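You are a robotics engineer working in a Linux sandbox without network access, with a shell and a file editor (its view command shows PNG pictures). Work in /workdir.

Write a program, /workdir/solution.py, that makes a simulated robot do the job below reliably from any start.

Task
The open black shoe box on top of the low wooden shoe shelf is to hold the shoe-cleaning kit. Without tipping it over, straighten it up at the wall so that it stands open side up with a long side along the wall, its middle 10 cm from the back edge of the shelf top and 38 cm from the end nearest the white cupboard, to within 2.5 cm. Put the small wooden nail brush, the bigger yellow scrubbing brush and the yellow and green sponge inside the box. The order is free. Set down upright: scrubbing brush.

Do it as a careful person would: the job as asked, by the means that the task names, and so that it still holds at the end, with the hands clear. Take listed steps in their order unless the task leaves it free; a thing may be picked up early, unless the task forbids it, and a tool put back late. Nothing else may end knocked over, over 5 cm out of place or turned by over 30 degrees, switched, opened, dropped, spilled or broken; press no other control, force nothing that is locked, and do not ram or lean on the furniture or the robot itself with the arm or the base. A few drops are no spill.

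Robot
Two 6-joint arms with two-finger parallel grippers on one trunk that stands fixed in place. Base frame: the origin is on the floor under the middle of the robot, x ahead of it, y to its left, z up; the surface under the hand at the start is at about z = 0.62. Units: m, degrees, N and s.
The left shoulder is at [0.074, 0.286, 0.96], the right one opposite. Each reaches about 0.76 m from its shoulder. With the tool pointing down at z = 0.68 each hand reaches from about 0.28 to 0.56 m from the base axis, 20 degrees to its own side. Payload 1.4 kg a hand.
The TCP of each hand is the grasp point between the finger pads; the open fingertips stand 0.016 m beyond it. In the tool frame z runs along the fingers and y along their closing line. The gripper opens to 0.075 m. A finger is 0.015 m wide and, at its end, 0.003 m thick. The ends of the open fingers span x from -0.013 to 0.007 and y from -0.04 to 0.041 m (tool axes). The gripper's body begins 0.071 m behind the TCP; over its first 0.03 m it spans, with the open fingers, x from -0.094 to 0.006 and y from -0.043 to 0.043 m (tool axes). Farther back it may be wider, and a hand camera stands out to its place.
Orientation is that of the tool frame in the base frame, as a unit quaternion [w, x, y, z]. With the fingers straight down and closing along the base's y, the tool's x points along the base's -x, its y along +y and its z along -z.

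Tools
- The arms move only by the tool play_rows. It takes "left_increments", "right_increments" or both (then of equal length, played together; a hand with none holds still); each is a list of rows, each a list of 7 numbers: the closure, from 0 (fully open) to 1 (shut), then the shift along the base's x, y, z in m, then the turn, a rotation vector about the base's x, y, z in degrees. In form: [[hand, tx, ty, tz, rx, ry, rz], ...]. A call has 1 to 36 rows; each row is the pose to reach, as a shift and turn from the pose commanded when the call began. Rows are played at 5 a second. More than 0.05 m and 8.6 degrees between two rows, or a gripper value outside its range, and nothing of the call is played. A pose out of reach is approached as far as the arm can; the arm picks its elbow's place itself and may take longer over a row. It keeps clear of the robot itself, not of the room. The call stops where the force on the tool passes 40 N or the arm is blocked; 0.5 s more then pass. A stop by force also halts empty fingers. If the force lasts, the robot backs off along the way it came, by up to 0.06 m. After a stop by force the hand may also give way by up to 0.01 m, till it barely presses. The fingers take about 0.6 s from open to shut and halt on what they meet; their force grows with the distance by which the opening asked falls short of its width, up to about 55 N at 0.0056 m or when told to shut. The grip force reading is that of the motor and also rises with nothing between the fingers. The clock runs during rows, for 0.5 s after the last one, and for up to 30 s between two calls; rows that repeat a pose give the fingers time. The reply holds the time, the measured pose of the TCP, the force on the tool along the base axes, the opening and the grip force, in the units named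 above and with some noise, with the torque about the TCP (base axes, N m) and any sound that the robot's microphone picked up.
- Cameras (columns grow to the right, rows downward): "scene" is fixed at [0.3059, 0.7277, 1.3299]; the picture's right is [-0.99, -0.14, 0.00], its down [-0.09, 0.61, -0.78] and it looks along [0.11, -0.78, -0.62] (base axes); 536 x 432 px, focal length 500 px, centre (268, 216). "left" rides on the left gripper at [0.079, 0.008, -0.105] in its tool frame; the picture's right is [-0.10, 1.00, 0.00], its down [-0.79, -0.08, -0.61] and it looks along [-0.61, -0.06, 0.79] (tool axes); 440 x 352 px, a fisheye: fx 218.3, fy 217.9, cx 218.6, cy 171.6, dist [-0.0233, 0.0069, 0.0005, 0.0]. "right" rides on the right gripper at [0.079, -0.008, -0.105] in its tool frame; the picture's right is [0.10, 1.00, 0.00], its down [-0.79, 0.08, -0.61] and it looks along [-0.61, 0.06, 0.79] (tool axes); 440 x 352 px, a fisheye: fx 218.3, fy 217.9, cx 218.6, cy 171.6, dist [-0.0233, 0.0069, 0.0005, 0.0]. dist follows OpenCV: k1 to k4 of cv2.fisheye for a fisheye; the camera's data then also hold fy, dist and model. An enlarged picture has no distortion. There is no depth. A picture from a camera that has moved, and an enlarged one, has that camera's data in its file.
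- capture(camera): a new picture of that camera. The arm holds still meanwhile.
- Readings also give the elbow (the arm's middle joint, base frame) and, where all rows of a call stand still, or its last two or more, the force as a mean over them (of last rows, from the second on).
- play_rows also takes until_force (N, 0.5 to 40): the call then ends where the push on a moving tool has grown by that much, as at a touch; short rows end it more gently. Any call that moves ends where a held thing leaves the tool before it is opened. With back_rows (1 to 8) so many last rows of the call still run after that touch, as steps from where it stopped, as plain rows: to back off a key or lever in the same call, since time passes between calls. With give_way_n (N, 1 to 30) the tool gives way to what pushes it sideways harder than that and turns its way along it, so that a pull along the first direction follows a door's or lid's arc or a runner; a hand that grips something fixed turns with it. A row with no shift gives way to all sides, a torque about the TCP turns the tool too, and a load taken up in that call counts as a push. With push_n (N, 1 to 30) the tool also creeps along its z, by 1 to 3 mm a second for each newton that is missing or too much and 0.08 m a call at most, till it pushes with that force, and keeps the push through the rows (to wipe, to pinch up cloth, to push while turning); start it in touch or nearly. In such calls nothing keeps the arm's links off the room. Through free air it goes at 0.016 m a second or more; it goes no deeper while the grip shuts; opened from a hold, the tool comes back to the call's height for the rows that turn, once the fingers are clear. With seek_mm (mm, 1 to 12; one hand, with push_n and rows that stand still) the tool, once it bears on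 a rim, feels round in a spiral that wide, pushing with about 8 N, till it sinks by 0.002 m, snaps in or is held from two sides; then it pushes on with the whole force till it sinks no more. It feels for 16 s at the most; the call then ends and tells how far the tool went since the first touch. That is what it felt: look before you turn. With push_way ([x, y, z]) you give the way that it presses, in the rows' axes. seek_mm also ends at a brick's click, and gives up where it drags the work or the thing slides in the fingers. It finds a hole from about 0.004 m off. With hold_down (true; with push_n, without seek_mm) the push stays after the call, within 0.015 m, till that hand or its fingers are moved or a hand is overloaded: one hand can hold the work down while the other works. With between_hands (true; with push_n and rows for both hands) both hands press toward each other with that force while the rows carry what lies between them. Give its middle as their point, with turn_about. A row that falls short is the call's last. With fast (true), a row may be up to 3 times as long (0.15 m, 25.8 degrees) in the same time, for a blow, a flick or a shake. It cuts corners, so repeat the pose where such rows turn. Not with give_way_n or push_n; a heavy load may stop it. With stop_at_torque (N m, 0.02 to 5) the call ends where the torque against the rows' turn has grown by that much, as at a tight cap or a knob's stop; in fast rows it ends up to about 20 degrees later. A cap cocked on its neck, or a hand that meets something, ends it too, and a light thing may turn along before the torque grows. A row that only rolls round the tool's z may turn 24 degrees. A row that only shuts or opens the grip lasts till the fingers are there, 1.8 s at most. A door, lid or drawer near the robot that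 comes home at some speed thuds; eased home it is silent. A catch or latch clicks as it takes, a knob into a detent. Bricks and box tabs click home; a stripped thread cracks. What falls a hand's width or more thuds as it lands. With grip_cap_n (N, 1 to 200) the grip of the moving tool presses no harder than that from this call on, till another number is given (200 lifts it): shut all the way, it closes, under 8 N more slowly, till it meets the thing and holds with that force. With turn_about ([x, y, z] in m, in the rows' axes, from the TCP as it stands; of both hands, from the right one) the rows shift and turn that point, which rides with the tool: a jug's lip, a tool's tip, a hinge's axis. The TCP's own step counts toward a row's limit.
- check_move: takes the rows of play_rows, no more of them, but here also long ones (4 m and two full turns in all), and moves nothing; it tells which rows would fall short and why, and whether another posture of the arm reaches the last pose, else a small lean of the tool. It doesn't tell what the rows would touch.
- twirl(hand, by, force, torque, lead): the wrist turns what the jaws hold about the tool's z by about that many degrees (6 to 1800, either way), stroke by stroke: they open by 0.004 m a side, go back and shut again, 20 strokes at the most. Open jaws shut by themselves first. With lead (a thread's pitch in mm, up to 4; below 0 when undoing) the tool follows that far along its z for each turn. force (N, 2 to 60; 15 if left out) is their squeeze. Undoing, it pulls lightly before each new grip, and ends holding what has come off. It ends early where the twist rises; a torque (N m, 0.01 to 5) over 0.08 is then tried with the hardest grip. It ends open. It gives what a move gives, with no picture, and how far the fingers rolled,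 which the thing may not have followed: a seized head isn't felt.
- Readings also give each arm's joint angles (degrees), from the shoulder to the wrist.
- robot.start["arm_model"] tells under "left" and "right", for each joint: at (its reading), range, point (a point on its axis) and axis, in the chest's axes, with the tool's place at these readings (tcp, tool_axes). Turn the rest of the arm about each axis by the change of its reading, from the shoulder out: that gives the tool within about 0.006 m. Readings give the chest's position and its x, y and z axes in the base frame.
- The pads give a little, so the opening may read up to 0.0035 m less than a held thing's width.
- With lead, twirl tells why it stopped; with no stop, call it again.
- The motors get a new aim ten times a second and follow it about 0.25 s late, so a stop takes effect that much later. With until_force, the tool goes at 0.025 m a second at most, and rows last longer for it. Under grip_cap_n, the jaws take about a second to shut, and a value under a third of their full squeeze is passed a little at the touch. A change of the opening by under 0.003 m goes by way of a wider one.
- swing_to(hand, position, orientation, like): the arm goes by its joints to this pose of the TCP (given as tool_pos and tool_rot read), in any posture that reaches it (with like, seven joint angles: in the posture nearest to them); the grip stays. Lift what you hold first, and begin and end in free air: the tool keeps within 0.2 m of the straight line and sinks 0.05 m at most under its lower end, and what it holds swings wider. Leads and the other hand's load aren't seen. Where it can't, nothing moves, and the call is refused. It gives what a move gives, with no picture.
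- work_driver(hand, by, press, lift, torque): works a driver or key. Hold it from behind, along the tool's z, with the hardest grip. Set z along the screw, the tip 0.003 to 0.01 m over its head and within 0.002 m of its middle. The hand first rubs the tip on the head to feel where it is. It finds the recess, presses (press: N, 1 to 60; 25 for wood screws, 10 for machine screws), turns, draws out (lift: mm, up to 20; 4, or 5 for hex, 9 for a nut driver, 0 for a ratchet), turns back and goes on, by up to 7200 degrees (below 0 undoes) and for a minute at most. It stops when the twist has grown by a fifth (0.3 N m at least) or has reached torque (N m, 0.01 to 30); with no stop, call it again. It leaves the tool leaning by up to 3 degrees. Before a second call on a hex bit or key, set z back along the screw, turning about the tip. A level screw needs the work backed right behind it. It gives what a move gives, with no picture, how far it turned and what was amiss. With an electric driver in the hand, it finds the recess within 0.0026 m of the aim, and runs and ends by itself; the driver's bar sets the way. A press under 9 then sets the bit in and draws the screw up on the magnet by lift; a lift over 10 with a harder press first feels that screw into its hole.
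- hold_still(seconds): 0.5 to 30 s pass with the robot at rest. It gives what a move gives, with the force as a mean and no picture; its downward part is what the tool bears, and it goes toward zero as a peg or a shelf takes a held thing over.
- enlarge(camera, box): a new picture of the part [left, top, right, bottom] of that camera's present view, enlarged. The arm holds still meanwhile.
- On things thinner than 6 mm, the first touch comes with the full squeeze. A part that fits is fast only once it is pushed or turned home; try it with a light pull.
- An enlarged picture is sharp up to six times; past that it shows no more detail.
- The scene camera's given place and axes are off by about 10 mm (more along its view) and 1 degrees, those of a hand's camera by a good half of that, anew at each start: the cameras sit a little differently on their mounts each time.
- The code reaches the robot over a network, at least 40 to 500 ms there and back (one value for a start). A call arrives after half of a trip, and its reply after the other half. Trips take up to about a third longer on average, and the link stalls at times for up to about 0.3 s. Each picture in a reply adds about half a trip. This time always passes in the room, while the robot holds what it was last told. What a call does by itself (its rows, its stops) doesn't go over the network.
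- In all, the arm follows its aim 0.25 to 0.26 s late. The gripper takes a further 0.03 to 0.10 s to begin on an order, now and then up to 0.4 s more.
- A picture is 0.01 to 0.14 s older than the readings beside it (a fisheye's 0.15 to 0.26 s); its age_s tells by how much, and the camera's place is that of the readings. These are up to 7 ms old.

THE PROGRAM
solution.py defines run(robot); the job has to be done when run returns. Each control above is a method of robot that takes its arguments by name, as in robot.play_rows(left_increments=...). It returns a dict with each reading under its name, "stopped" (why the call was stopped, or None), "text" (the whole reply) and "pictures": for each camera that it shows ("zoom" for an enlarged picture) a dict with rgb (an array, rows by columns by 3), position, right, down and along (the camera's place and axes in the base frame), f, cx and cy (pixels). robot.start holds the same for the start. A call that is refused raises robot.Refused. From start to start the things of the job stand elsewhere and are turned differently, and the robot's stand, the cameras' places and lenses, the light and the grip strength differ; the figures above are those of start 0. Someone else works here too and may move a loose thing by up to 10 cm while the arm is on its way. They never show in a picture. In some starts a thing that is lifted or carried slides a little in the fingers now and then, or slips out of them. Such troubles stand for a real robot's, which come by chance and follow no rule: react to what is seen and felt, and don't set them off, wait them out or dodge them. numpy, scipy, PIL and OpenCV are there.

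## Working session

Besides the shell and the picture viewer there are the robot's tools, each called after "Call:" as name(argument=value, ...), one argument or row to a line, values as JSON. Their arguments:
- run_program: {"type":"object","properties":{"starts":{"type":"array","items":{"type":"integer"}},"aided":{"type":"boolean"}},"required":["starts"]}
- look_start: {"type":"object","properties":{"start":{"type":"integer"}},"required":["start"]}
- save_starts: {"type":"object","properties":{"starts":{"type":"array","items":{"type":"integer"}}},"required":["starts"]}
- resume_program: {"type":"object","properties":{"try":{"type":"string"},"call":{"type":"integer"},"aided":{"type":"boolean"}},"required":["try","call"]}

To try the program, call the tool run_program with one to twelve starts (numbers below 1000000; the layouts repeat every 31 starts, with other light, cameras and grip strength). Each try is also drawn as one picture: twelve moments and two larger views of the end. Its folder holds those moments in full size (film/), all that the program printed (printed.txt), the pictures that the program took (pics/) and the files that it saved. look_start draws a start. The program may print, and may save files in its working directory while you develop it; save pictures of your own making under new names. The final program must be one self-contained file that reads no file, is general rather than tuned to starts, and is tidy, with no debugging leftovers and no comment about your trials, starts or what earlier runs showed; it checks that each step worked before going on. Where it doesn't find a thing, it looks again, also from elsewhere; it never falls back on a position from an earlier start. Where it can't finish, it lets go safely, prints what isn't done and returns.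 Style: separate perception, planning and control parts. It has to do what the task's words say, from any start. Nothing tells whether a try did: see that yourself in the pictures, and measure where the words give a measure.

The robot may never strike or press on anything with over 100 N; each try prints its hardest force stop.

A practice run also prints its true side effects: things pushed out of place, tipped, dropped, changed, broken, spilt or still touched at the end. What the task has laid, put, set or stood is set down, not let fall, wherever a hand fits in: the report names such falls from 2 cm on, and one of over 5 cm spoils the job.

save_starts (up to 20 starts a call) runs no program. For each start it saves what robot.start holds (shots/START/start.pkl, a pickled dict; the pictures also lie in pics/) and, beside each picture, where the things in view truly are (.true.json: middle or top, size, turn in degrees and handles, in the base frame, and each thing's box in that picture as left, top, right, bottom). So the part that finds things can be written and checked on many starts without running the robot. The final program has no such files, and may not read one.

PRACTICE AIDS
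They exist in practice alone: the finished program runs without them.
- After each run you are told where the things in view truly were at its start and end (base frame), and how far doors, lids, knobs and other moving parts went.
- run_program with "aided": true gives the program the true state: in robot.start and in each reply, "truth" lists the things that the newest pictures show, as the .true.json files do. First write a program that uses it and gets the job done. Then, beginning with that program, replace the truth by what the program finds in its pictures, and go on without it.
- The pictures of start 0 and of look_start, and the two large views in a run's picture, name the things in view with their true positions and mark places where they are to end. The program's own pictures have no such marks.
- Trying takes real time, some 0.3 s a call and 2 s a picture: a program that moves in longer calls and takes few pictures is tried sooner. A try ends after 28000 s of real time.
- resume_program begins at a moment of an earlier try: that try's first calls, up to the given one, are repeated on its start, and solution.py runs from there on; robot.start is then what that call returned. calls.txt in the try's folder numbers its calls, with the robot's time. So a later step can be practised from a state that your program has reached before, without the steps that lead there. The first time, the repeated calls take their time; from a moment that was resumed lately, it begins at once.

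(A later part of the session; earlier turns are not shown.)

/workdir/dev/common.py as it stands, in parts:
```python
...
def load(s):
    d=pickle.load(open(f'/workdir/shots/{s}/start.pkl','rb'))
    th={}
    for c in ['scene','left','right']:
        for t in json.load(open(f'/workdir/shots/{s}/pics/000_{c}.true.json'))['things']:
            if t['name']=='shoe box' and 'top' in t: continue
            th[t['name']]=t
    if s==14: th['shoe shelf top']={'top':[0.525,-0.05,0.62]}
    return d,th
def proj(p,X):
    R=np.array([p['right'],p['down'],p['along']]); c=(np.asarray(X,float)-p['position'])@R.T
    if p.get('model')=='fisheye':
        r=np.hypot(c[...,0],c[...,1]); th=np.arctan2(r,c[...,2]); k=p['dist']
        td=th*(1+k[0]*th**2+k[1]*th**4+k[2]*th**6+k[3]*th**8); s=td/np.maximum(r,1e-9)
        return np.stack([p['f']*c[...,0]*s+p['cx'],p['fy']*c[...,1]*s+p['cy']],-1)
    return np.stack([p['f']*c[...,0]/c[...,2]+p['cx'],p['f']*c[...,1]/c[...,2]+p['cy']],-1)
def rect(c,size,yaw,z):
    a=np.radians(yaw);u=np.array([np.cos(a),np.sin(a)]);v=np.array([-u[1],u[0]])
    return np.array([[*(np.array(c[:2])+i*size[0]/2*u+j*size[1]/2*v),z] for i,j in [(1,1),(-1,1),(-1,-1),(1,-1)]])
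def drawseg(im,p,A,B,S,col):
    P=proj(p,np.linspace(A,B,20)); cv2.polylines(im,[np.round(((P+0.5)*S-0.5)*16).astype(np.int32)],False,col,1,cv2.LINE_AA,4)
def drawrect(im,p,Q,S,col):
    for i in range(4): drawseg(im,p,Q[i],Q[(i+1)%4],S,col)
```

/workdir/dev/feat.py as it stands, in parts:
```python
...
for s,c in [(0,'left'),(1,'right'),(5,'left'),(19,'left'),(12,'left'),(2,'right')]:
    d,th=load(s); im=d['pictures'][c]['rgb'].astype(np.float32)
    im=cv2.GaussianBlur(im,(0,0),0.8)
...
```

View /workdir/view/m.png

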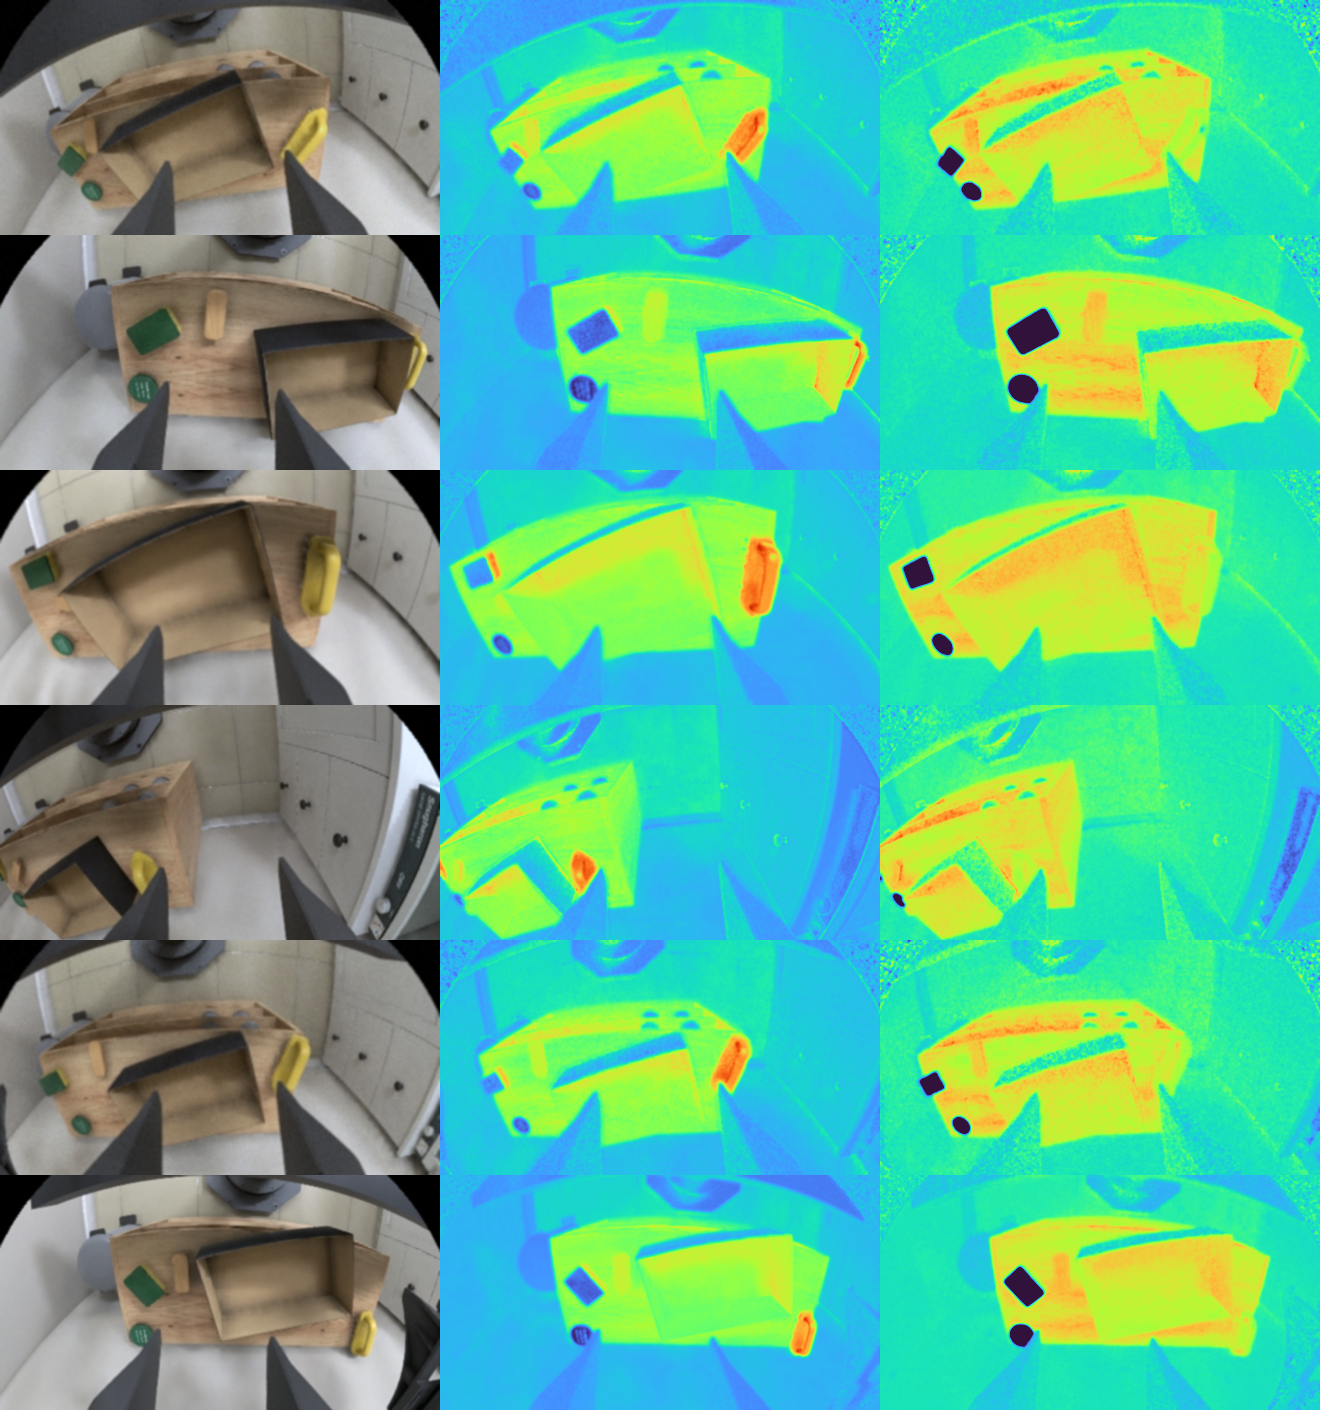

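```bash
cd /workdir/dev && cat > proto.py <<'E'
from common import *
from scipy.ndimage import map_coordinates
from scipy.optimize import least_squares
class V:
    def __init__(s,p,white=None):
        s.p=p; s.R=np.array([p['right'],p['down'],p['along']]).T; s.R=Rot.from_matrix(s.R).as_matrix(); s.t=np.array(p['position'])
        s.R0,s.t0=s.R.copy(),s.t.copy(); s.k=np.zeros(3)
        im=cv2.GaussianBlur(p['rgb'].astype(np.float32),(0,0),0.8)
        s.white=np.median(im[215:245,195:255].reshape(-1,3),0) if white is None else white
        n=im/s.white; s.F=n[...,0]-n[...,2]; s.W=s.F/(n[...,0]+n[...,2]+0.15); s.A=(n[...,0]-n[...,1])/(n[...,0]+n[...,1]+0.15); s.L=n.mean(2)
        s.Fc=np.minimum(s.F,0.35*(n[...,0]+n[...,2]+0.15))
        m=np.zeros(s.F.shape,np.uint8); cv2.circle(m,(219,172),218,1,-1)
        cv2.fillPoly(m,[np.array([(150,140),(180,140),(185,255),(265,255),(265,140),(305,140),(390,250),(330,352),(110,352),(55,240)])],0)
        m[cv2.dilate(((s.W>0.42)|(s.A<-0.1)).astype(np.uint8),np.ones((5,5)))>0]=0
        s.ok=m.astype(np.float32)
    def proj(s,X,R=None,t=None,k=None):
        R=s.R if R is None else R; t=s.t if t is None else t; k=s.k if k is None else k
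        q=dict(s.p,right=R[:,0],down=R[:,1],along=R[:,2],position=t,f=s.p['f']*(1+k[0]),fy=s.p['fy']*(1+k[0]),cx=s.p['cx']+k[1],cy=s.p['cy']+k[2])
        return proj(q,X)
def samp(L,P): return map_coordinates(L,[P[...,1],P[...,0]],order=1,cval=0)
def corners(w):
    # w: sx,sy,len,depth,bx,by,byaw, bl,bw, zbottom
    return np.vstack([rect(w[:2],w[2:4],90,0.62),rect(w[:2],w[2:4],90,w[9]),rect(w[4:6],w[7:9],w[6],0.736),rect(w[4:6],w[7:9],w[6],0.62)])
def edges(C,t):
    E=[]
    for o in(0,8):
        mid=C[o:o+8].mean(0); vis=[]
        for i in range(4):
            m=(C[o+i]+C[o+(i+1)%4])/2; n=m-mid; n[2]=0; vis.append((t-m)@n/np.linalg.norm(n))
        for i in range(4):
            j=(i+1)%4
            if o==0:
                E.append((4+i,4+j,mid,1) if vis[i]>0 else (i,j,mid,1))
                if (vis[i]>0)!=(vis[j]>0): E.append((j,4+j,mid,1))
            else:
                if abs(vis[i])>0.02: E.append((8+i,8+j,C[8:12].mean(0),1))
                if vis[i]>0.02: E.append((12+i,12+j,mid,-1))
                if (vis[i]>0)!=(vis[j]>0) and max(vis[i],vis[j])>0.04: E.append((8+j,12+j,mid,-1))
    return E
def hidden(X,t,w):
    Rz=Rot.from_euler('z',w[6],degrees=True).as_matrix(); c=np.array([w[4],w[5],0.678]); h=np.array([w[7]/2,w[8]/2,0.058])+0.004
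    o=(t-c)@Rz; d=(X-t)@Rz; a=(-h-o)/d; b=(h-o)/d
    n=np.minimum(a,b).max(1); f=np.maximum(a,b).min(1)
    return (n<f)&(n<1)&(f>0)
def match(v,w,rng):
    C=corners(w); Wt=[];N=[];ids=[]
    for i,j,ref,sg in edges(C,v.t):
        P=v.proj(C[[i,j]]); n=max(3,int(np.linalg.norm(P[0]-P[1])/4)); s=(np.arange(n)+0.5)/n
        M=np.zeros((n,16));M[:,i]=1-s;M[:,j]=s; X=M@C
        nn=np.cross(C[i]-v.t,C[j]-v.t); nn/=np.linalg.norm(nn); nn*=sg*np.sign(nn@(ref-v.t))
        P=v.proj(X); T=v.proj(X+1e-3*(C[j]-C[i]))-P; T/=np.linalg.norm(T,axis=1)[:,None]; Nn=np.c_[-T[:,1],T[:,0]]
        Nn*=np.sign(((v.proj(X+1e-3*nn)-P)*Nn).sum(1))[:,None]
        k=~hidden(X,v.t,w) if i<8 else np.ones(n,bool)
        Wt.append(M[k]);N.append(Nn[k]);ids+= [i*16+j]*k.sum()
    M=np.vstack(Wt);N=np.vstack(N);P=v.proj(M@C);ids=np.array(ids)
    o=np.arange(-rng-3,rng+3.1,0.5); Q=P[:,None]+o[None,:,None]*N[:,None]
    F=samp(v.F,Q);W=samp(v.W,Q);ok=samp(v.ok,Q)>0.99
    g=(F[:,8:-4]-F[:,4:-8]); good=(W[:,12:]>0.15)&(W[:,:-12]<0.18)&(W[:,12:]-W[:,:-12]>0.07)&ok[:,12:]&ok[:,:-12]
    oo=o[6:-6]; sc=g*good*np.exp(-0.5*(oo/rng)**2); b=sc.argmax(1); r=np.arange(len(b))
    k=(sc[r,b]>0.02)&(b>0)&(b<len(oo)-1); b=np.clip(b,1,len(oo)-2)
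    den=g[r,b-1]-2*g[r,b]+g[r,b+1]; sub=np.clip(0.5*(g[r,b-1]-g[r,b+1])/np.minimum(den,-1e-6),-1,1)*0.5
    return M[k],N[k],(P+(oo[b]+sub)[:,None]*N)[k],ids[k]
def fit(views,w,free=(),ranges=(25,16,10,6,4,3,3),intr=False):
    w=np.array(w,float);free=list(free)
    for rng in ranges:
        ms=[match(v,w,rng) for v in views]
        def unpack(x):
            ww=w.copy();ww[free]+=x[6*len(views):6*len(views)+len(free)]
            return ww,[(Rot.from_rotvec(x[6*i:6*i+3]).as_matrix()@v.R,v.t+x[6*i+3:6*i+6],v.k+(x[-3:] if intr else 0)) for i,v in enumerate(views)]
        def res(x):
            ww,ps=unpack(x);C=corners(ww);r=[];pr=[]
            for v,(R,t,k),(M,N,Q,_) in zip(views,ps,ms):
                r.append(((v.proj(M@C,R,t,k)-Q)*N).sum(1)); pr.append((t-v.t0)/0.01*rng/3)
            return np.concatenate(r),np.concatenate(pr)
        x=np.zeros(6*len(views)+len(free)+3*intr)
        r0=np.concatenate(res(x)); n=len(res(x)[0]); J=np.array([(np.concatenate(res(x+1e-5*e))-r0)/1e-5 for e in np.eye(len(x))]).T
        for it in range(8):
            r=r0+J@x; wt=np.ones(len(r)); wt[:n]=1/(1+(r[:n]/(rng/4))**2)
            x=-np.linalg.solve(J.T@(J*wt[:,None])+1e-6*np.eye(len(x)),J.T@(wt*r0))
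        w,ps=unpack(x)
        for v,p in zip(views,ps): v.R,v.t,v.k=p
    return w,np.sqrt(np.mean(np.minimum(r[:n]**2,4))),n
def draw(v,w,S=1.5):
    im=cv2.resize(v.p['rgb'],None,fx=S,fy=S,interpolation=cv2.INTER_CUBIC);C=corners(w)
    for i,j,_,_ in edges(C,v.t)+[(0,1,0,0)]:
        P=v.proj(np.linspace(C[i],C[j],30)); cv2.polylines(im,[np.round(((P+0.5)*S-0.5)*16).astype(np.int32)],False,(0,0,255),1,cv2.LINE_AA,4)
    for q in match(v,w,3)[2]: cv2.circle(im,tuple(np.round((q+0.5)*S-0.5).astype(int)),1,(255,0,0),-1)
    return im
def w_true(th): 
    b=th['shoe box'];return [*th['shoe shelf top']['top'][:2],0.76,0.33,*b['centre'][:2],b['yaw'],0.311,0.191,0.0]
if __name__=='__main__':
    np.set_printoptions(precision=4,suppress=True,linewidth=200)
    L=pickle.load(open('../runs/002_start3/log.pkl','rb')); d,th=load(3); ims=[]
    for c in('left','right'):
        vs=[V(d['pictures'][c])]; vs+=[V(o['pictures'][c],vs[0].white) for k,o in L if k==c][:9]
        w=w_true(th)
        for v in vs: fit([v],w)
        print(fit(vs,w,free=[0,1,2,3,9],ranges=(5,4,3,3)))
        w,e,n=fit(vs,w,free=[0,1,2,3,9],ranges=(5,4,3,3),intr=True); print(w,e,n,vs[0].k)
        sg=1 if c=='left' else -1
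        Rm=Rot.from_matrix(np.array([[-0.097*sg,0.995,0],[-0.787,-0.077*sg,-0.612],[-0.61,-0.06*sg,0.79]]).T).as_matrix(); tm=np.array([0.079,0.008*sg,-0.1053])
        for v in vs:
            Rt=v.R0@Rm.T; dr=Rot.from_matrix(v.R@v.R0.T).as_rotvec(degrees=True); dt=(v.t-v.R@Rm.T@tm)-(v.t0-Rt@tm)
            print(np.round(v.t0-Rt@tm,2),'rot',np.round(dr,1),'tcp',np.round(dt*1000,1),' toolframe rot',np.round(Rt.T@dr,1),'tcp',np.round(Rt.T@dt*1000,1))
        ims.append(np.hstack([draw(vs[i],w) for i in(0,3,6)]))
    cv2.imwrite('/workdir/view/m.png',np.vstack(ims)[...,::-1])
E
python3 proto.py
```

```text
(array([  0.476 ,  -0.0505,   0.752 ,   0.3185,   0.457 ,  -0.001 , 105.    ,   0.311 ,   0.191 ,   0.0584]), np.float64(0.48483871610545787), 1552)
[  0.4761  -0.0516   0.7546   0.3195   0.457   -0.001  105.       0.311    0.191    0.0582] 0.4711350404821828 1545 [-0.0062  0.8197 -0.3501]
[0.32 0.1  0.95] rot [ 2.7  0.1 -1.7] tcp [-8.3 -0.9  0.1]  toolframe rot [-2.7  0.1  1.7] tcp [ 8.3 -0.9 -0.2]
[0.36 0.15 0.95] rot [ 2.1  0.3 -1.9] tcp [-9.3  0.7 -0.3]  toolframe rot [-2.1  0.3  1.9] tcp [9.3 0.7 0.2]
[0.36 0.23 0.85] rot [ 1.8  1.3 -1.8] tcp [-6.  -0.8  0.5]  toolframe rot [-1.8  1.2  1.9] tcp [ 6.  -0.8 -0.6]
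[0.42 0.23 0.8 ] rot [ 1.9  1.3 -1.5] tcp [-9.6 -2.3 -0.4]  toolframe rot [-1.6  1.3  1.8] tcp [ 9.5 -2.3 -1.3]
[0.42 0.23 0.8 ] rot [ 1.3  1.  -2. ] tcp [-2.7 -5.8  1. ]  toolframe rot [-1.6 -0.2  2. ] tcp [ 6.  -2.2 -1. ]
[0.42 0.23 0.8 ] rot [ 2.1  1.5 -1.5] tcp [-6.   5.2  1.5]  toolframe rot [-0.5  2.5  1.5] tcp [ 7.9 -0.5 -1.4]
[0.42 0.23 0.8 ] rot [ 2.7  1.3 -1.6] tcp [-2.6  9.1  1.3]  toolframe rot [1.1 2.9 1.6] tcp [ 9.3 -1.7 -1.2]
[0.42 0.09 0.83] rot [ 2.3  0.2 -1.4] tcp [-8.   7.7 -2.5]  toolframe rot [-1.6  1.4  1.7] tcp [11.1  2.6  0.5]
[0.5  0.09 0.83] rot [ 2.2  1.  -1.9] tcp [-8.1  2.2 -2.9]  toolframe rot [-1.4  1.1  2.5] tcp [ 8.6  2.2 -0.1]
[0.34 0.09 0.83] rot [ 2.7  0.1 -1.7] tcp [-6.3  1.9 -0.5]  toolframe rot [-2.7  0.1  1.7] tcp [6.3 1.8 0.5]
(array([  0.4745,  -0.0496,   0.7492,   0.3177,   0.457 ,  -0.001 , 105.    ,   0.311 ,   0.191 ,   0.0638]), np.float64(0.44582535880041774), 1319)
[  0.4744  -0.049    0.7507   0.3182   0.457   -0.001  105.       0.311    0.191    0.0544] 0.43092080696189683 1311 [-0.0065  3.0283  1.0417]
[ 0.33 -0.22  0.93] rot [ 2.7 -3.1  0.5] tcp [ -0.7  -0.9 -10.1]  toolframe rot [-2.7 -3.1 -0.5] tcp [ 0.7 -1.  10.1]
[ 0.36 -0.25  0.95] rot [ 2.6 -3.2  0.6] tcp [ -1.1  -1.2 -11. ]  toolframe rot [-2.6 -3.2 -0.6] tcp [ 1.2 -1.2 11. ]
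[ 0.36 -0.33  0.85] rot [ 2.1 -3.4  0.6] tcp [  0.5  -2.4 -10.2]  toolframe rot [-2.1 -3.4 -0.6] tcp [-0.4 -2.4 10.2]
[ 0.42 -0.33  0.8 ] rot [ 2.  -3.3  0.8] tcp [ 1.7 -4.7 -7.1]  toolframe rot [-2.1 -3.3 -0.4] tcp [-0.5 -4.7  7.3]
[ 0.42 -0.33  0.8 ] rot [ 1.7 -3.4  0.7] tcp [ 1.2 -5.5 -7.7]  toolframe rot [-3.6 -1.2 -0.7] tcp [-4.6 -3.1  7.7]
[ 0.42 -0.33  0.8 ] rot [ 1.6 -1.   0.3] tcp [ 5.7  1.3 -5.5]  toolframe rot [-0.5 -1.8 -0.4] tcp [-5.1 -3.1  5.4]
[ 0.42 -0.33  0.8 ] rot [ 1.5 -1.9  0.5] tcp [-1.1  1.6 -8.5]  toolframe rot [ 1.8 -1.7 -0.5] tcp [-1.5  1.2  8.5]
[ 0.41 -0.19  0.82] rot [ 3.  -2.5  0.9] tcp [ 0.4 -1.9 -7. ]  toolframe rot [-1.5 -3.6 -0.8] tcp [ 1.7 -1.9  6.8]
[ 0.5  -0.19  0.83] rot [ 2.6 -1.9  1.8] tcp [ 3.4 -1.7 -1.8]  toolframe rot [-3.1 -1.9 -0.8] tcp [-2.6 -1.8  2.8]
[ 0.34 -0.19  0.83] rot [ 2.6 -2.9  0.5] tcp [ 0.6 -1.2 -9.3]  toolframe rot [-2.6 -2.9 -0.5] tcp [-0.6 -1.2  9.3]
```

View /workdir/view/m.png

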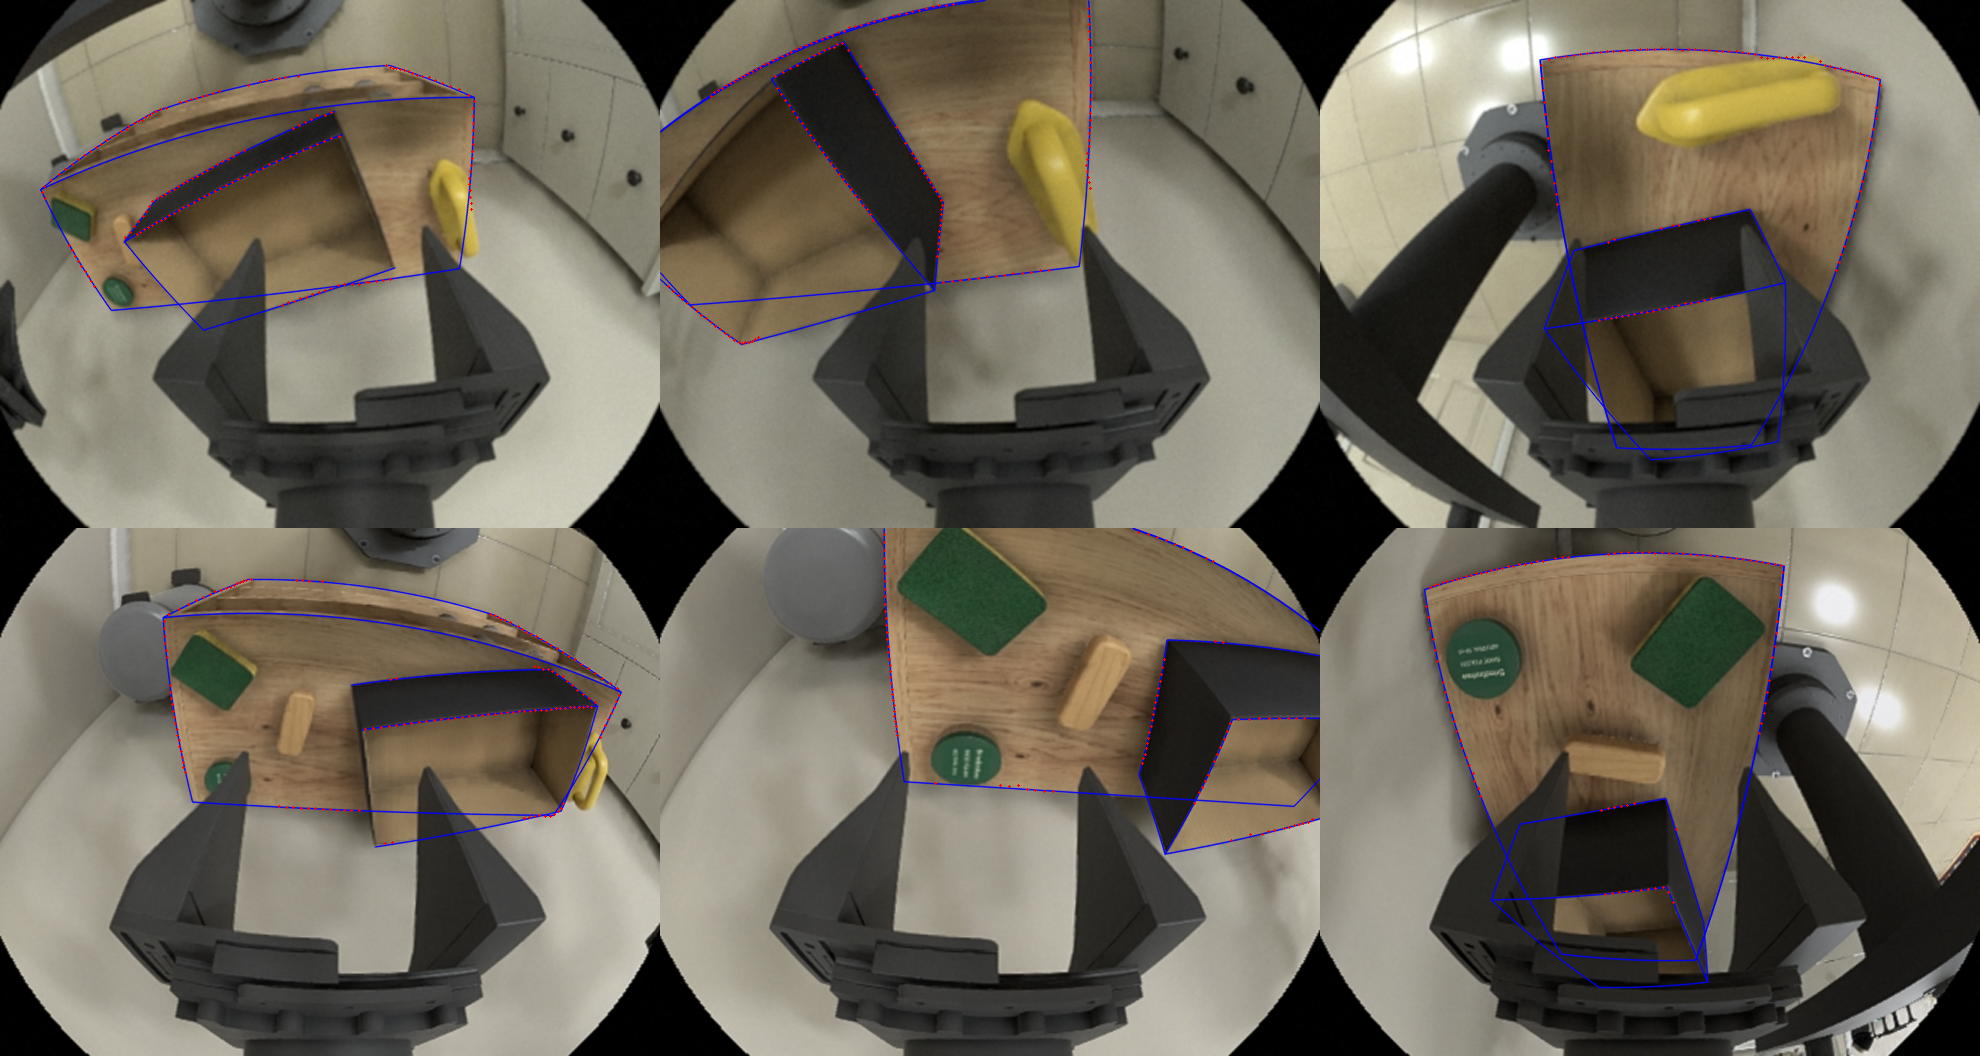

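```bash
cd /workdir && cat > solution.py <<'E'
import numpy as np, pickle, time, os
from scipy.spatial.transform import Rotation as Rot
DOWN=Rot.from_quat([0,0,1,0],scalar_first=True)
def ori(yaw,tilt=0,roll=0):
    return Rot.from_euler('z',yaw,degrees=True)*Rot.from_euler('x',roll,degrees=True)*Rot.from_euler('y',-tilt,degrees=True)*DOWN
def proj(p,X):
    R=np.array([p['right'],p['down'],p['along']]); c=(np.asarray(X,float)-p['position'])@R.T
    if p.get('model')=='fisheye':
        r=np.hypot(c[...,0],c[...,1]); th=np.arctan2(r,c[...,2]); k=p['dist']
        td=th*(1+k[0]*th**2+k[1]*th**4+k[2]*th**6+k[3]*th**8); s=td/np.maximum(r,1e-9)
        return np.stack([p['f']*c[...,0]*s+p['cx'],p['fy']*c[...,1]*s+p['cy']],-1)
    return np.stack([p['f']*c[...,0]/c[...,2]+p['cx'],p['f']*c[...,1]/c[...,2]+p['cy']],-1)
def run(robot):
    log=[('start',robot.start,robot.start)]
    T={t['name']:t for t in robot.start['truth']}
    cmd={h:(np.array(robot.start[h+'_tool_pos']),Rot.from_quat(robot.start[h+'_tool_rot'],scalar_first=True)) for h in('left','right')}
    last=[robot.start]
    def go(g=0,**t):
        n=1
        for h,(p,R) in t.items():
            n=max(n,np.linalg.norm(np.array(p)-cmd[h][0])/0.03,np.degrees((R*cmd[h][1].inv()).magnitude())/7)
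        n=int(np.ceil(n)); kw={}
        for h,(p,R) in t.items():
            d=np.array(p)-cmd[h][0]; r=(R*cmd[h][1].inv()).as_rotvec(degrees=True)
            kw[h+'_increments']=[[g,*(d*s),*(r*s)] for s in list(np.arange(1,n+1)/n)+[1,1]]
            cmd[h]=(np.array(p),R)
        last[0]=robot.play_rows(**kw)
    def zoom(c,X,r):
        p=robot.capture(camera=c)['pictures'][c] if c!='scene' else robot.start['pictures'][c]
        u,v=proj(p,X); H,W=p['rgb'].shape[:2]
        u=np.clip(u,r,W-r);v=np.clip(v,r,H-r)
        log.append((c,robot.enlarge(camera=c,box=[int(u-r),int(v-r),int(u+r),int(v+r)])['pictures']['zoom'],last[0],p))
    for n in('scrubbing brush','nail brush','sponge'): zoom('scene',T[n]['centre'],60 if n[1]=='c' else 40)
    sg=np.sign(robot.start['pictures']['scene']['position'][1]); h='left' if sg>0 else 'right'
    b=np.array(T['scrubbing brush']['centre']); n=np.array(T['nail brush']['centre'])
    go(left=((b[0]-0.02,b[1],0.83),ori(0,0)),right=((n[0]+0.03,n[1]-0.03,0.82),ori(0,0)))
    zoom('left',b,90); zoom('right',n+[0,-0.04,0],90)
    for yaw,tilt,roll in((0,0,-25*sg),(-80*sg,-25,0)):
        p=np.array((0.40,0.2*sg-0.05,0.82))
        go(**{h:(p,ori(yaw,tilt,roll))}); zoom('scene',p+ori(yaw,tilt,roll).apply([-0.02,0,-0.12]),130)
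    pickle.dump(log,open('log.pkl','wb'))
E
```

```text
(no output)
```

Call:
run_program(
  starts=[11,4],
  aided=true,
)

```text
start 11: the program ran to its end; ended at 12 s after 12 calls; force stops 0; side effects: none; picture: runs/003_start11/film.png
truly, at the start (base frame, m): shoe box middle [0.418, -0.036, 0.678], turned 105.0 degrees; shoe shelf top top [0.475, -0.1, 0.62], turned -90.0 degrees; nail brush middle [0.349, -0.274, 0.637], turned 180.0 degrees; shoe box top [0.418, -0.036, 0.624], turned 105.0 degrees; scrubbing brush middle [0.47, 0.194, 0.662], turned -2.0 degrees; sponge middle [0.377, -0.378, 0.636]
truly, at the end (base frame, m): shoe box middle [0.418, -0.036, 0.678], turned 105.0 degrees; shoe shelf top top [0.475, -0.1, 0.62], turned -90.0 degrees; nail brush middle [0.349, -0.274, 0.637], turned 180.0 degrees; shoe box top [0.418, -0.036, 0.624], turned 105.0 degrees; scrubbing brush middle [0.47, 0.194, 0.662], turned -2.0 degrees; sponge middle [0.377, -0.378, 0.636]; neutral polish lid middle [0.534, -0.42, 0.639], turned 0.0 degrees; neutral shoe polish tin middle [0.534, -0.42, 0.63], turned 0.0 degrees

start 4: the program ran to its end; ended at 12 s after 12 calls; force stops 0; side effects: none; picture: runs/003_start4/film.png
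truly, at the start (base frame, m): shoe box middle [0.425, -0.044, 0.678], turned 105.0 degrees; shoe shelf top top [0.475, -0.1, 0.62], turned -90.0 degrees; nail brush middle [0.379, -0.269, 0.637], turned -9.0 degrees; shoe box top [0.425, -0.044, 0.624], turned 105.0 degrees; scrubbing brush middle [0.517, 0.233, 0.662], turned -19.0 degrees; sponge middle [0.434, -0.394, 0.636]
truly, at the end (base frame, m): shoe box middle [0.425, -0.044, 0.678], turned 105.0 degrees; shoe shelf top top [0.475, -0.1, 0.62], turned -90.0 degrees; nail brush middle [0.379, -0.269, 0.637], turned -9.0 degrees; shoe box top [0.425, -0.044, 0.624], turned 105.0 degrees; scrubbing brush middle [0.517, 0.233, 0.662], turned -19.0 degrees; sponge middle [0.434, -0.394, 0.636]; neutral polish lid middle [0.57, -0.392, 0.639], turned 0.0 degrees; neutral shoe polish tin middle [0.57, -0.392, 0.63], turned 0.0 degrees; flat trainer middle [0.469, 0.17, 0.478], turned 178.0 degrees; flat trainer middle [0.469, 0.045, 0.478], turned -177.0 degrees; shoe dryer knob middle [0.493, 0.686, 0.829], turned to 0.0 degrees (shut 0.0, open 90.0)
truly, parts that move: shoe dryer knob turns from 0 (shut) to 90 (open) degrees: 0 at the start, 0 to 0 on the way, 0 at the end
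```

```bash
cd /workdir/dev && cat > z1.py <<'E'
from common import *
rows=[];hs=[]
for s in(11,4):
    L=pickle.load(open(f'../runs/003_start{s}/log.pkl','rb'))
    rows.append(np.hstack([cv2.resize(l[1]['rgb'],(400,400),interpolation=cv2.INTER_AREA) for l in L[1:6]]))
    h='left' if s==11 else 'right'
    for l in L[6:]:
        p=l[1];o=l[2];S=500/p['rgb'].shape[0]; im=cv2.resize(p['rgb'],(500,500)); im=(255*(im/255)**0.65).astype(np.uint8)
        R=Rot.from_quat(o[h+'_tool_rot'],scalar_first=True).as_matrix();t=np.array(o[h+'_tool_pos'])
        for y in(-0.0375,0.0375):
            drawrect(im,p,t+np.array([[0.007,y,0.016],[-0.013,y,0.016],[-0.094,y,-0.071],[0.006,y,-0.071]])@R.T,S,(0,255,0))
        drawseg(im,p,t+R@[-0.044,0,-0.071],t+R@[-0.044,0,-0.24],S,(255,0,0))
        drawseg(im,p,t+R@[-0.044,0,-0.105],t+R@[0.079,0,-0.105],S,(255,0,0))
        drawseg(im,p,t+R@[-0.044,0,-0.166],t+R@[-0.124,0,-0.166],S,(255,0,0))
        hs.append(im)
cv2.imwrite('/workdir/view/m.png',np.vstack(rows+[np.hstack(hs)])[...,::-1])
E
python3 z1.py
```

```text
(no output)
```

View /workdir/view/m.png

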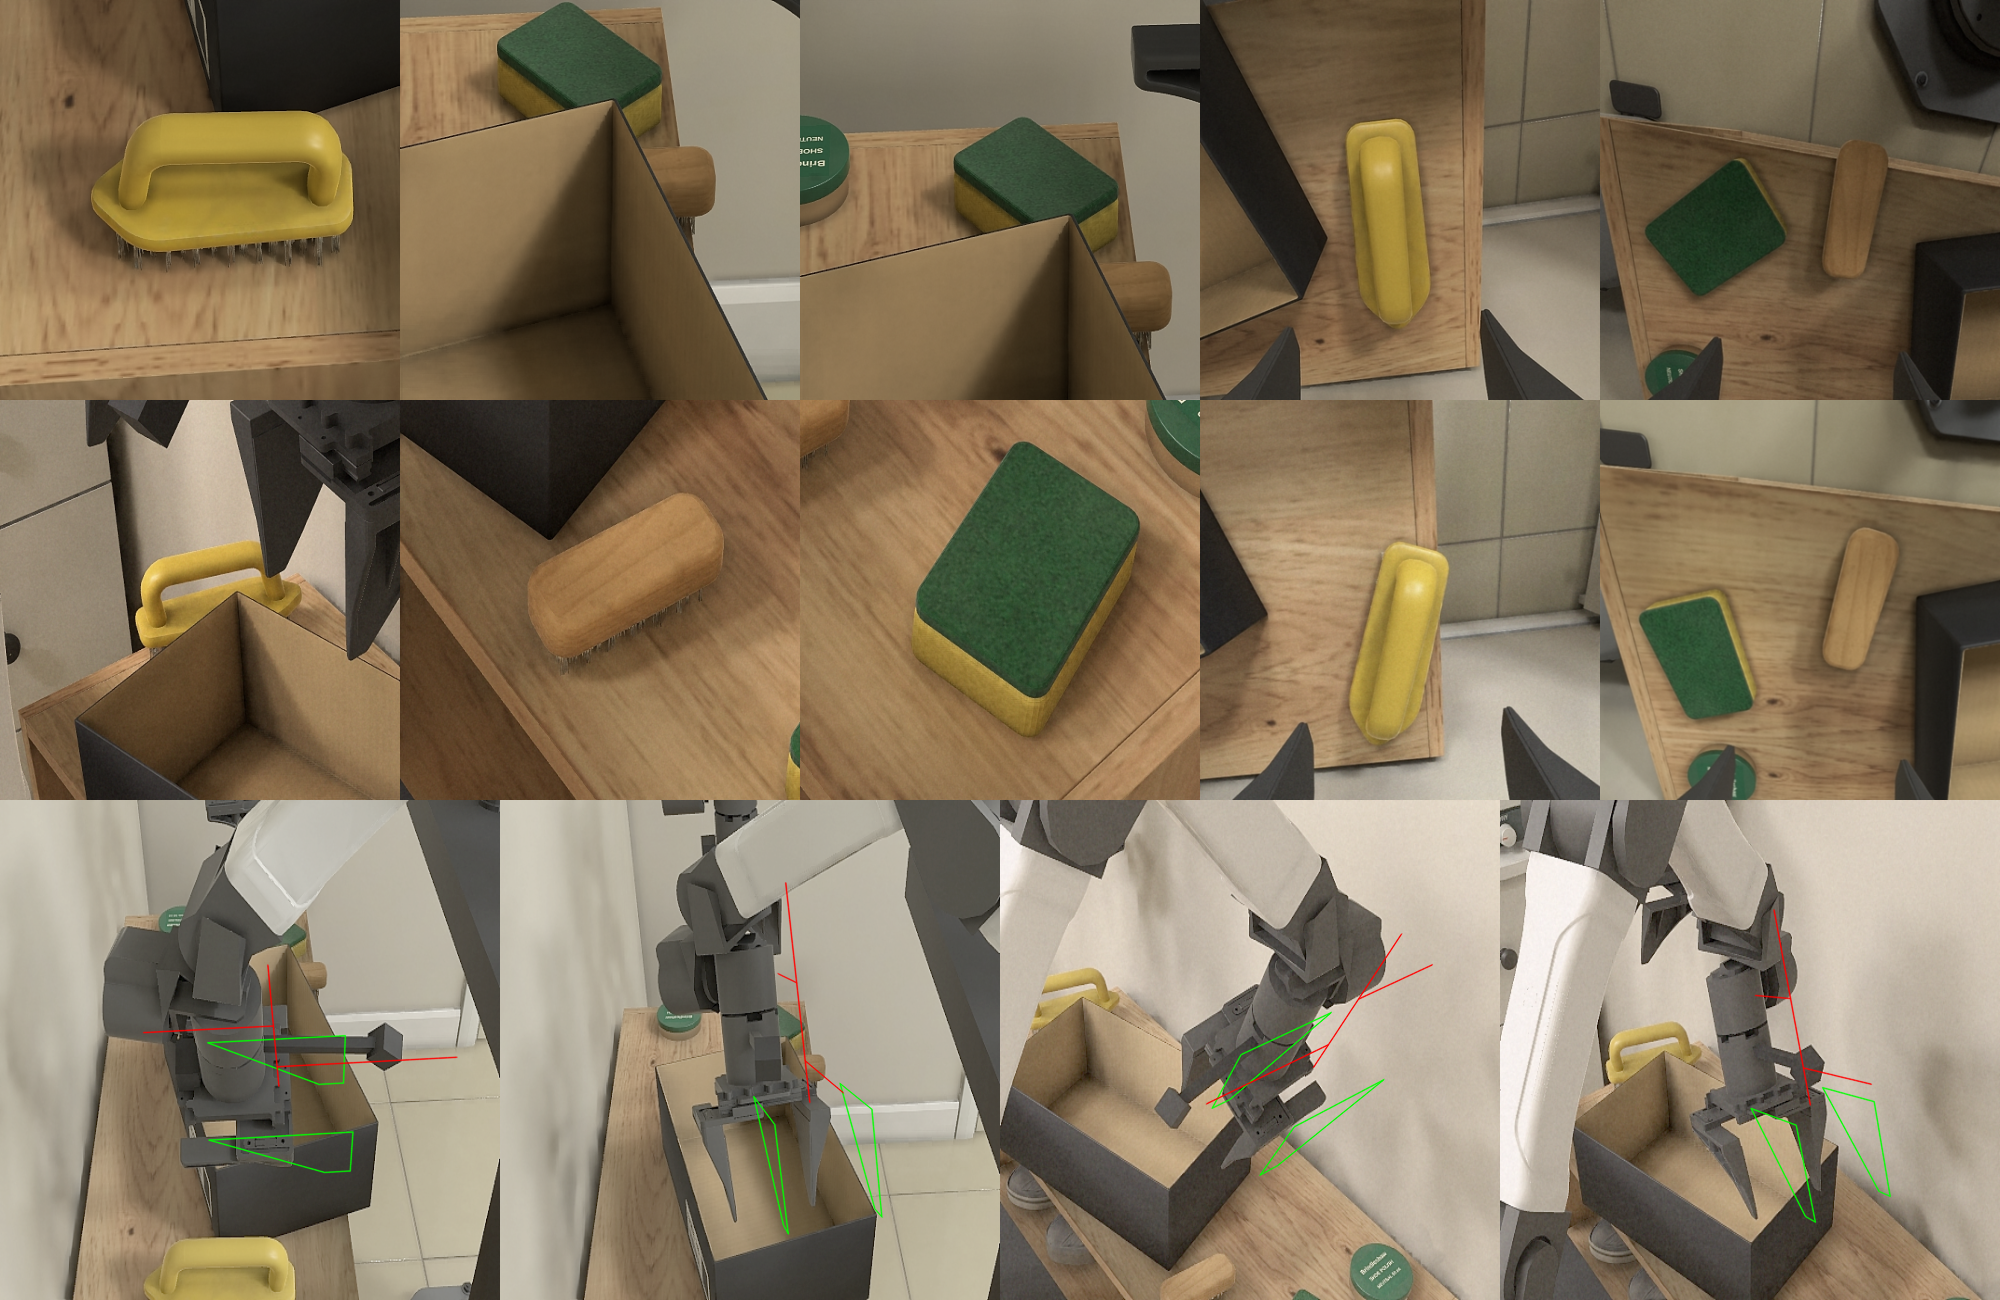

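```bash
cd /workdir/dev && cat > stats.py <<'E'
from proto import *
np.set_printoptions(precision=3,suppress=True,linewidth=200)
S={}
for s in range(20):
    d,th=load(s)
    for c in('left','right'):
        v=V(d['pictures'][c]); w=w_true(th); w[2:4]=0.75,0.32; w[9]=0.06
        _,e,n=fit([v],w)
        if e>1.0 or n<60: print('bad',s,c,e,n); continue
        g=np.array([[w[0]+x,w[1]+y,0.62] for x in np.linspace(-.15,.15,20) for y in np.linspace(-.36,.36,40)]); P=v.proj(g); k=(samp(v.ok,P)>.99)&(samp(v.W,P)>0.1)
        ref=np.median(samp(v.W,P[k])); S.setdefault('ref',[]).append([ref,v.white.mean(),0])
        def add(name,X,k=None):
            P=v.proj(np.array(X)); 
            if k is not None: P=P[k]
            S.setdefault(name,[]).extend(np.c_[samp(v.W,P)/ref,samp(v.A,P)/ref,samp(v.L,P)])
        hid=hidden(g,v.t,np.array(w)); add('wood',g,k&~hid); add('card',g,k&hid)
        add('floor',[[x,y,0] for x in(0.24,0.26) for y in (-0.25,0.25,0.3)])
        def free(X): return v.proj(np.array([X]))[0,1]<140 and not hidden(np.array([X]),v.t,np.array(w))[0]
        if c=='right':
            for nme in('nail brush','sponge'):
                X=[*th[nme]['centre'][:2],0.652]
                if free(X): add(nme,[X])
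        elif free(th['scrubbing brush']['handles'][0]): add('yellow',[th['scrubbing brush']['handles'][0],th['scrubbing brush']['centre']])
        S.setdefault('rot',[]).append(Rot.from_matrix(v.R@v.R0.T).as_rotvec(degrees=True)); S.setdefault('pos',[]).append(1000*(v.t-v.t0))
for k,a in S.items(): print(k,len(a),*np.percentile(np.array(a),[1,10,50,90,99],axis=0).T)
# shapes
from scipy.optimize import least_squares
L=pickle.load(open('../runs/002_start3/log.pkl','rb')); d,th=load(3)
U=np.c_[np.cos(np.arange(48)*np.pi/24),np.sin(np.arange(48)*np.pi/24)]
def rr(a,b,r,z,x0=0):
    t=(np.arange(24)+.5)*np.pi/12; return np.c_[x0+np.sign(np.cos(t))*(a-r)+r*np.cos(t),np.sign(np.sin(t))*(b-r)+r*np.sin(t),np.full(24,z)]
def obs(c,maskf,X,idx):
    v0=V(d['pictures'][c]); out=[]
    for i,v in enumerate([V(o['pictures'][c],v0.white) for k,o in L if k==c][:9]):
        if i not in idx: continue
        w=w_true(th); w[2:4]=0.75,0.32; w[9]=0.06; fit([v],w)
        n,lab=cv2.connectedComponents(maskf(v).astype(np.uint8)); u=v.proj(np.array([X]))[0].round().astype(int)
        if u[1]<0 or lab[u[1],u[0]]==0: continue
        ys,xs=np.nonzero(lab==lab[u[1],u[0]]); Q=np.c_[xs,ys]; h=Q@U.T; e=Q[h.argmax(0)]
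        out.append((v,h.max(0)+0.2,e[:,1]>1))
    return out
def run(name,o,model,x0):
    def res(x):
        X=Rot.from_euler('z',x[2]).apply(model(x[3:]))+[x[0],x[1],0.62]
        return np.concatenate([((v.proj(X)@U.T).max(0)-h)[k] for v,h,k in o]+[(x[3:]-x0[3:])*100])
    r=least_squares(res,x0,loss='soft_l1',x_scale=0.01); print(name,len(o),r.x[:2],np.degrees(r.x[2]),r.x[3:]*1000,np.std(r.fun))
sp=th['sponge'];cs=np.array(sp['corners']); e=cs[1]-cs[0]
run('sponge',obs('right',lambda v:v.A*(2*v.L+.15)<-0.03,[*sp['centre'][:2],.652],range(9)),lambda p:np.vstack([rr(p[0],p[1],p[2],0.032),rr(p[0],p[1],p[2],p[3])]),np.array([*sp['centre'][:2],np.arctan2(e[1],e[0]),.048,.033,.006,.025])); print(sp['centre'],np.degrees(np.arctan2(e[1],e[0])))
b=th['scrubbing brush']
def scr(p):
    z0,z1,r,sh,hw,h0,h1,hr=p
    P=[rr((sh+.0815)/2,.0315,r,z,(sh-.0815)/2) for z in(z0,z1)]+[rr(.01,.01,.01,z,.0715) for z in(z0,z1)]
    P+=[rr((h1-h0)/2-hr*(1-np.cos(a)),hw*(1-.3*np.sin(a)**8),.009,.084-hr*(1-np.sin(a)),(h0+h1)/2) for a in np.radians([0,30,50,70,90])]
    return np.vstack(P)
run('scrub',obs('left',lambda v:(v.W-2*v.A)>0.2,b['handles'][0],(0,1,4,5,6,8)),scr,np.array([*b['centre'][:2],np.radians(b['yaw']),.025,.037,.014,.055,.015,-.076,.058,.025])); print(b)
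E
python3 stats.py
```

```text
ref 40 [0.156 0.163 0.176 0.186 0.191] [ 98.524 119.524 140.066 159.838 168.617] [0. 0. 0. 0. 0.]
wood 11542 [0.725 0.829 0.989 1.247 2.088] [0.252 0.318 0.407 0.533 0.613] [0.344 0.474 0.697 0.919 1.092]
card 9648 [0.626 0.853 1.018 1.437 1.697] [0.266 0.326 0.403 0.526 0.6  ] [0.208 0.308 0.549 0.79  0.891]
floor 240 [0.132 0.161 0.266 0.402 0.621] [-0.047  0.018  0.063  0.115  0.199] [0.556 0.711 0.924 1.044 1.182]
rot 40 [-3.736 -1.94   0.151  2.036  4.207] [-4.152 -2.968 -0.442  2.097  3.233] [-4.815 -2.579 -0.129  2.349  5.652]
pos 40 [-19.287 -12.298  -5.22    1.937  10.68 ] [-10.757  -5.722  -0.712   4.356  10.342] [-10.926  -7.63    0.782   7.046  11.121]
nail brush 16 [1.26  1.278 1.342 1.369 1.402] [0.469 0.504 0.55  0.592 0.598] [0.52  0.572 0.747 0.924 0.957]
sponge 18 [-0.641 -0.637 -0.55  -0.349 -0.238] [-1.511 -1.488 -1.388 -1.289 -1.252] [0.225 0.242 0.337 0.371 0.382]
yellow 16 [1.995 2.021 2.078 2.249 2.398] [0.293 0.296 0.328 0.395 0.417] [0.563 0.584 0.78  0.942 0.974]
sponge 7 [ 0.386 -0.354] -126.55766485583425 [46.371 31.746  8.231 25.883] 0.6183693931716433
[0.387, -0.353, 0.636] -126.86989764584402
scrub 6 [0.48  0.287] -162.6603769549905 [ 28.832  28.833  46.231  78.089   1.192 -70.711  59.893  32.964] 1.1709544331064397
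{'name': 'scrubbing brush', 'centre': [0.479, 0.286, 0.662], 'size': [0.163, 0.063, 0.084], 'yaw': -163.0, 'tilt': 0, 'foot_top_z': [0.62, 0.704], 'handles': [[0.488, 0.289, 0.695]], 'box': [376, 134, 405, 190]}
```

```bash
cd /workdir/dev && sed -i 's/(W\[:,12:\]>0.15)&(W\[:,:-12\]<0.18)&(W\[:,12:\]-W\[:,:-12\]>0.07)/(W[:,12:]>0.10)\&(W[:,:-12]<0.13)\&(W[:,12:]-W[:,:-12]>0.05)/; s/s.W>0.42/s.W-2*s.A>0.14/' proto.py && python3 - <<'E'
src=open('stats.py').read()
head=src[:src.index('S={}')]; tail=src[src.index('# shapes'):].replace("(v.W-2*v.A)>0.2","(v.W-2*v.A)>0.135").replace("(x[3:]-x0[3:])*100","(x[3:]-x0[3:])*500")
tail+='''
nb=th['nail brush']
def nail(p): return np.vstack([rr(p[0],p[1],p[2],z) for z in (p[3],0.029)]+[rr(p[0]-.004,p[1]-.004,p[2]-.003,0.034)])
import cv2
def nm(v):
    f=cv2.GaussianBlur(v.F,(0,0),1); u=v.proj(np.array([[*nb['centre'][:2],.654]])); return cv2.morphologyEx((f>0.78*samp(f,u)[0]).astype(np.uint8),cv2.MORPH_OPEN,np.ones((7,7)))
run('nail',obs('right',nm,[*nb['centre'][:2],.654],(0,1,2,3,8)),nail,np.array([*nb['centre'][:2],np.radians(nb['yaw']),.0475,.018,.01,.016])); print(nb)
'''
exec(head+tail)
# robot table edge from hand views
for s in (0,2,8,11,18):
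    d,th=load(s); v=V(d['pictures']['left']); w=w_true(th); w[2:4]=0.75,0.32; w[9]=0.06; fit([v],w)
    out=[]
    for z in(0.86,0.89):
        xs=np.arange(0.1,0.3,0.001); X=np.c_[xs,np.full(len(xs),v.t[1]+0.08),np.full(len(xs),z)]; l=samp(v.L,v.proj(X)); out.append(xs[np.argmax(l>0.5)])
    print(s,v.t,out)
E
```

```text
sponge 7 [ 0.386 -0.354] -126.5597828335692 [46.332 31.671  8.045 25.403] 0.6086050866509569
[0.387, -0.353, 0.636] -126.86989764584402
scrub 6 [0.478 0.287] -162.8604982655789 [ 28.232  31.922  41.947  77.421  11.894 -73.685  58.03   28.045] 1.3641738538570105
{'name': 'scrubbing brush', 'centre': [0.479, 0.286, 0.662], 'size': [0.163, 0.063, 0.084], 'yaw': -163.0, 'tilt': 0, 'foot_top_z': [0.62, 0.704], 'handles': [[0.488, 0.289, 0.695]], 'box': [376, 134, 405, 190]}
nail 5 [ 0.456 -0.244] -9.712375777463906 [47.499 16.804 12.189 19.03 ] 0.7430053845172038
{'name': 'nail brush', 'centre': [0.457, -0.244, 0.637], 'size': [0.095, 0.036, 0.034], 'yaw': -10.0, 'tilt': 0, 'foot_top_z': [0.62, 0.654], 'box': [185, 107, 211, 152]}
0 [0.183 0.061 1.08 ] [np.float64(0.16500000000000006), np.float64(0.16800000000000007)]
2 [0.182 0.085 1.076] [np.float64(0.16500000000000006), np.float64(0.16800000000000007)]
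8 [0.177 0.06  1.096] [np.float64(0.16300000000000006), np.float64(0.16500000000000006)]
11 [0.191 0.052 1.03 ] [np.float64(0.17000000000000007), np.float64(0.17400000000000007)]
18 [0.174 0.086 1.105] [np.float64(0.16100000000000006), np.float64(0.16300000000000006)]
```

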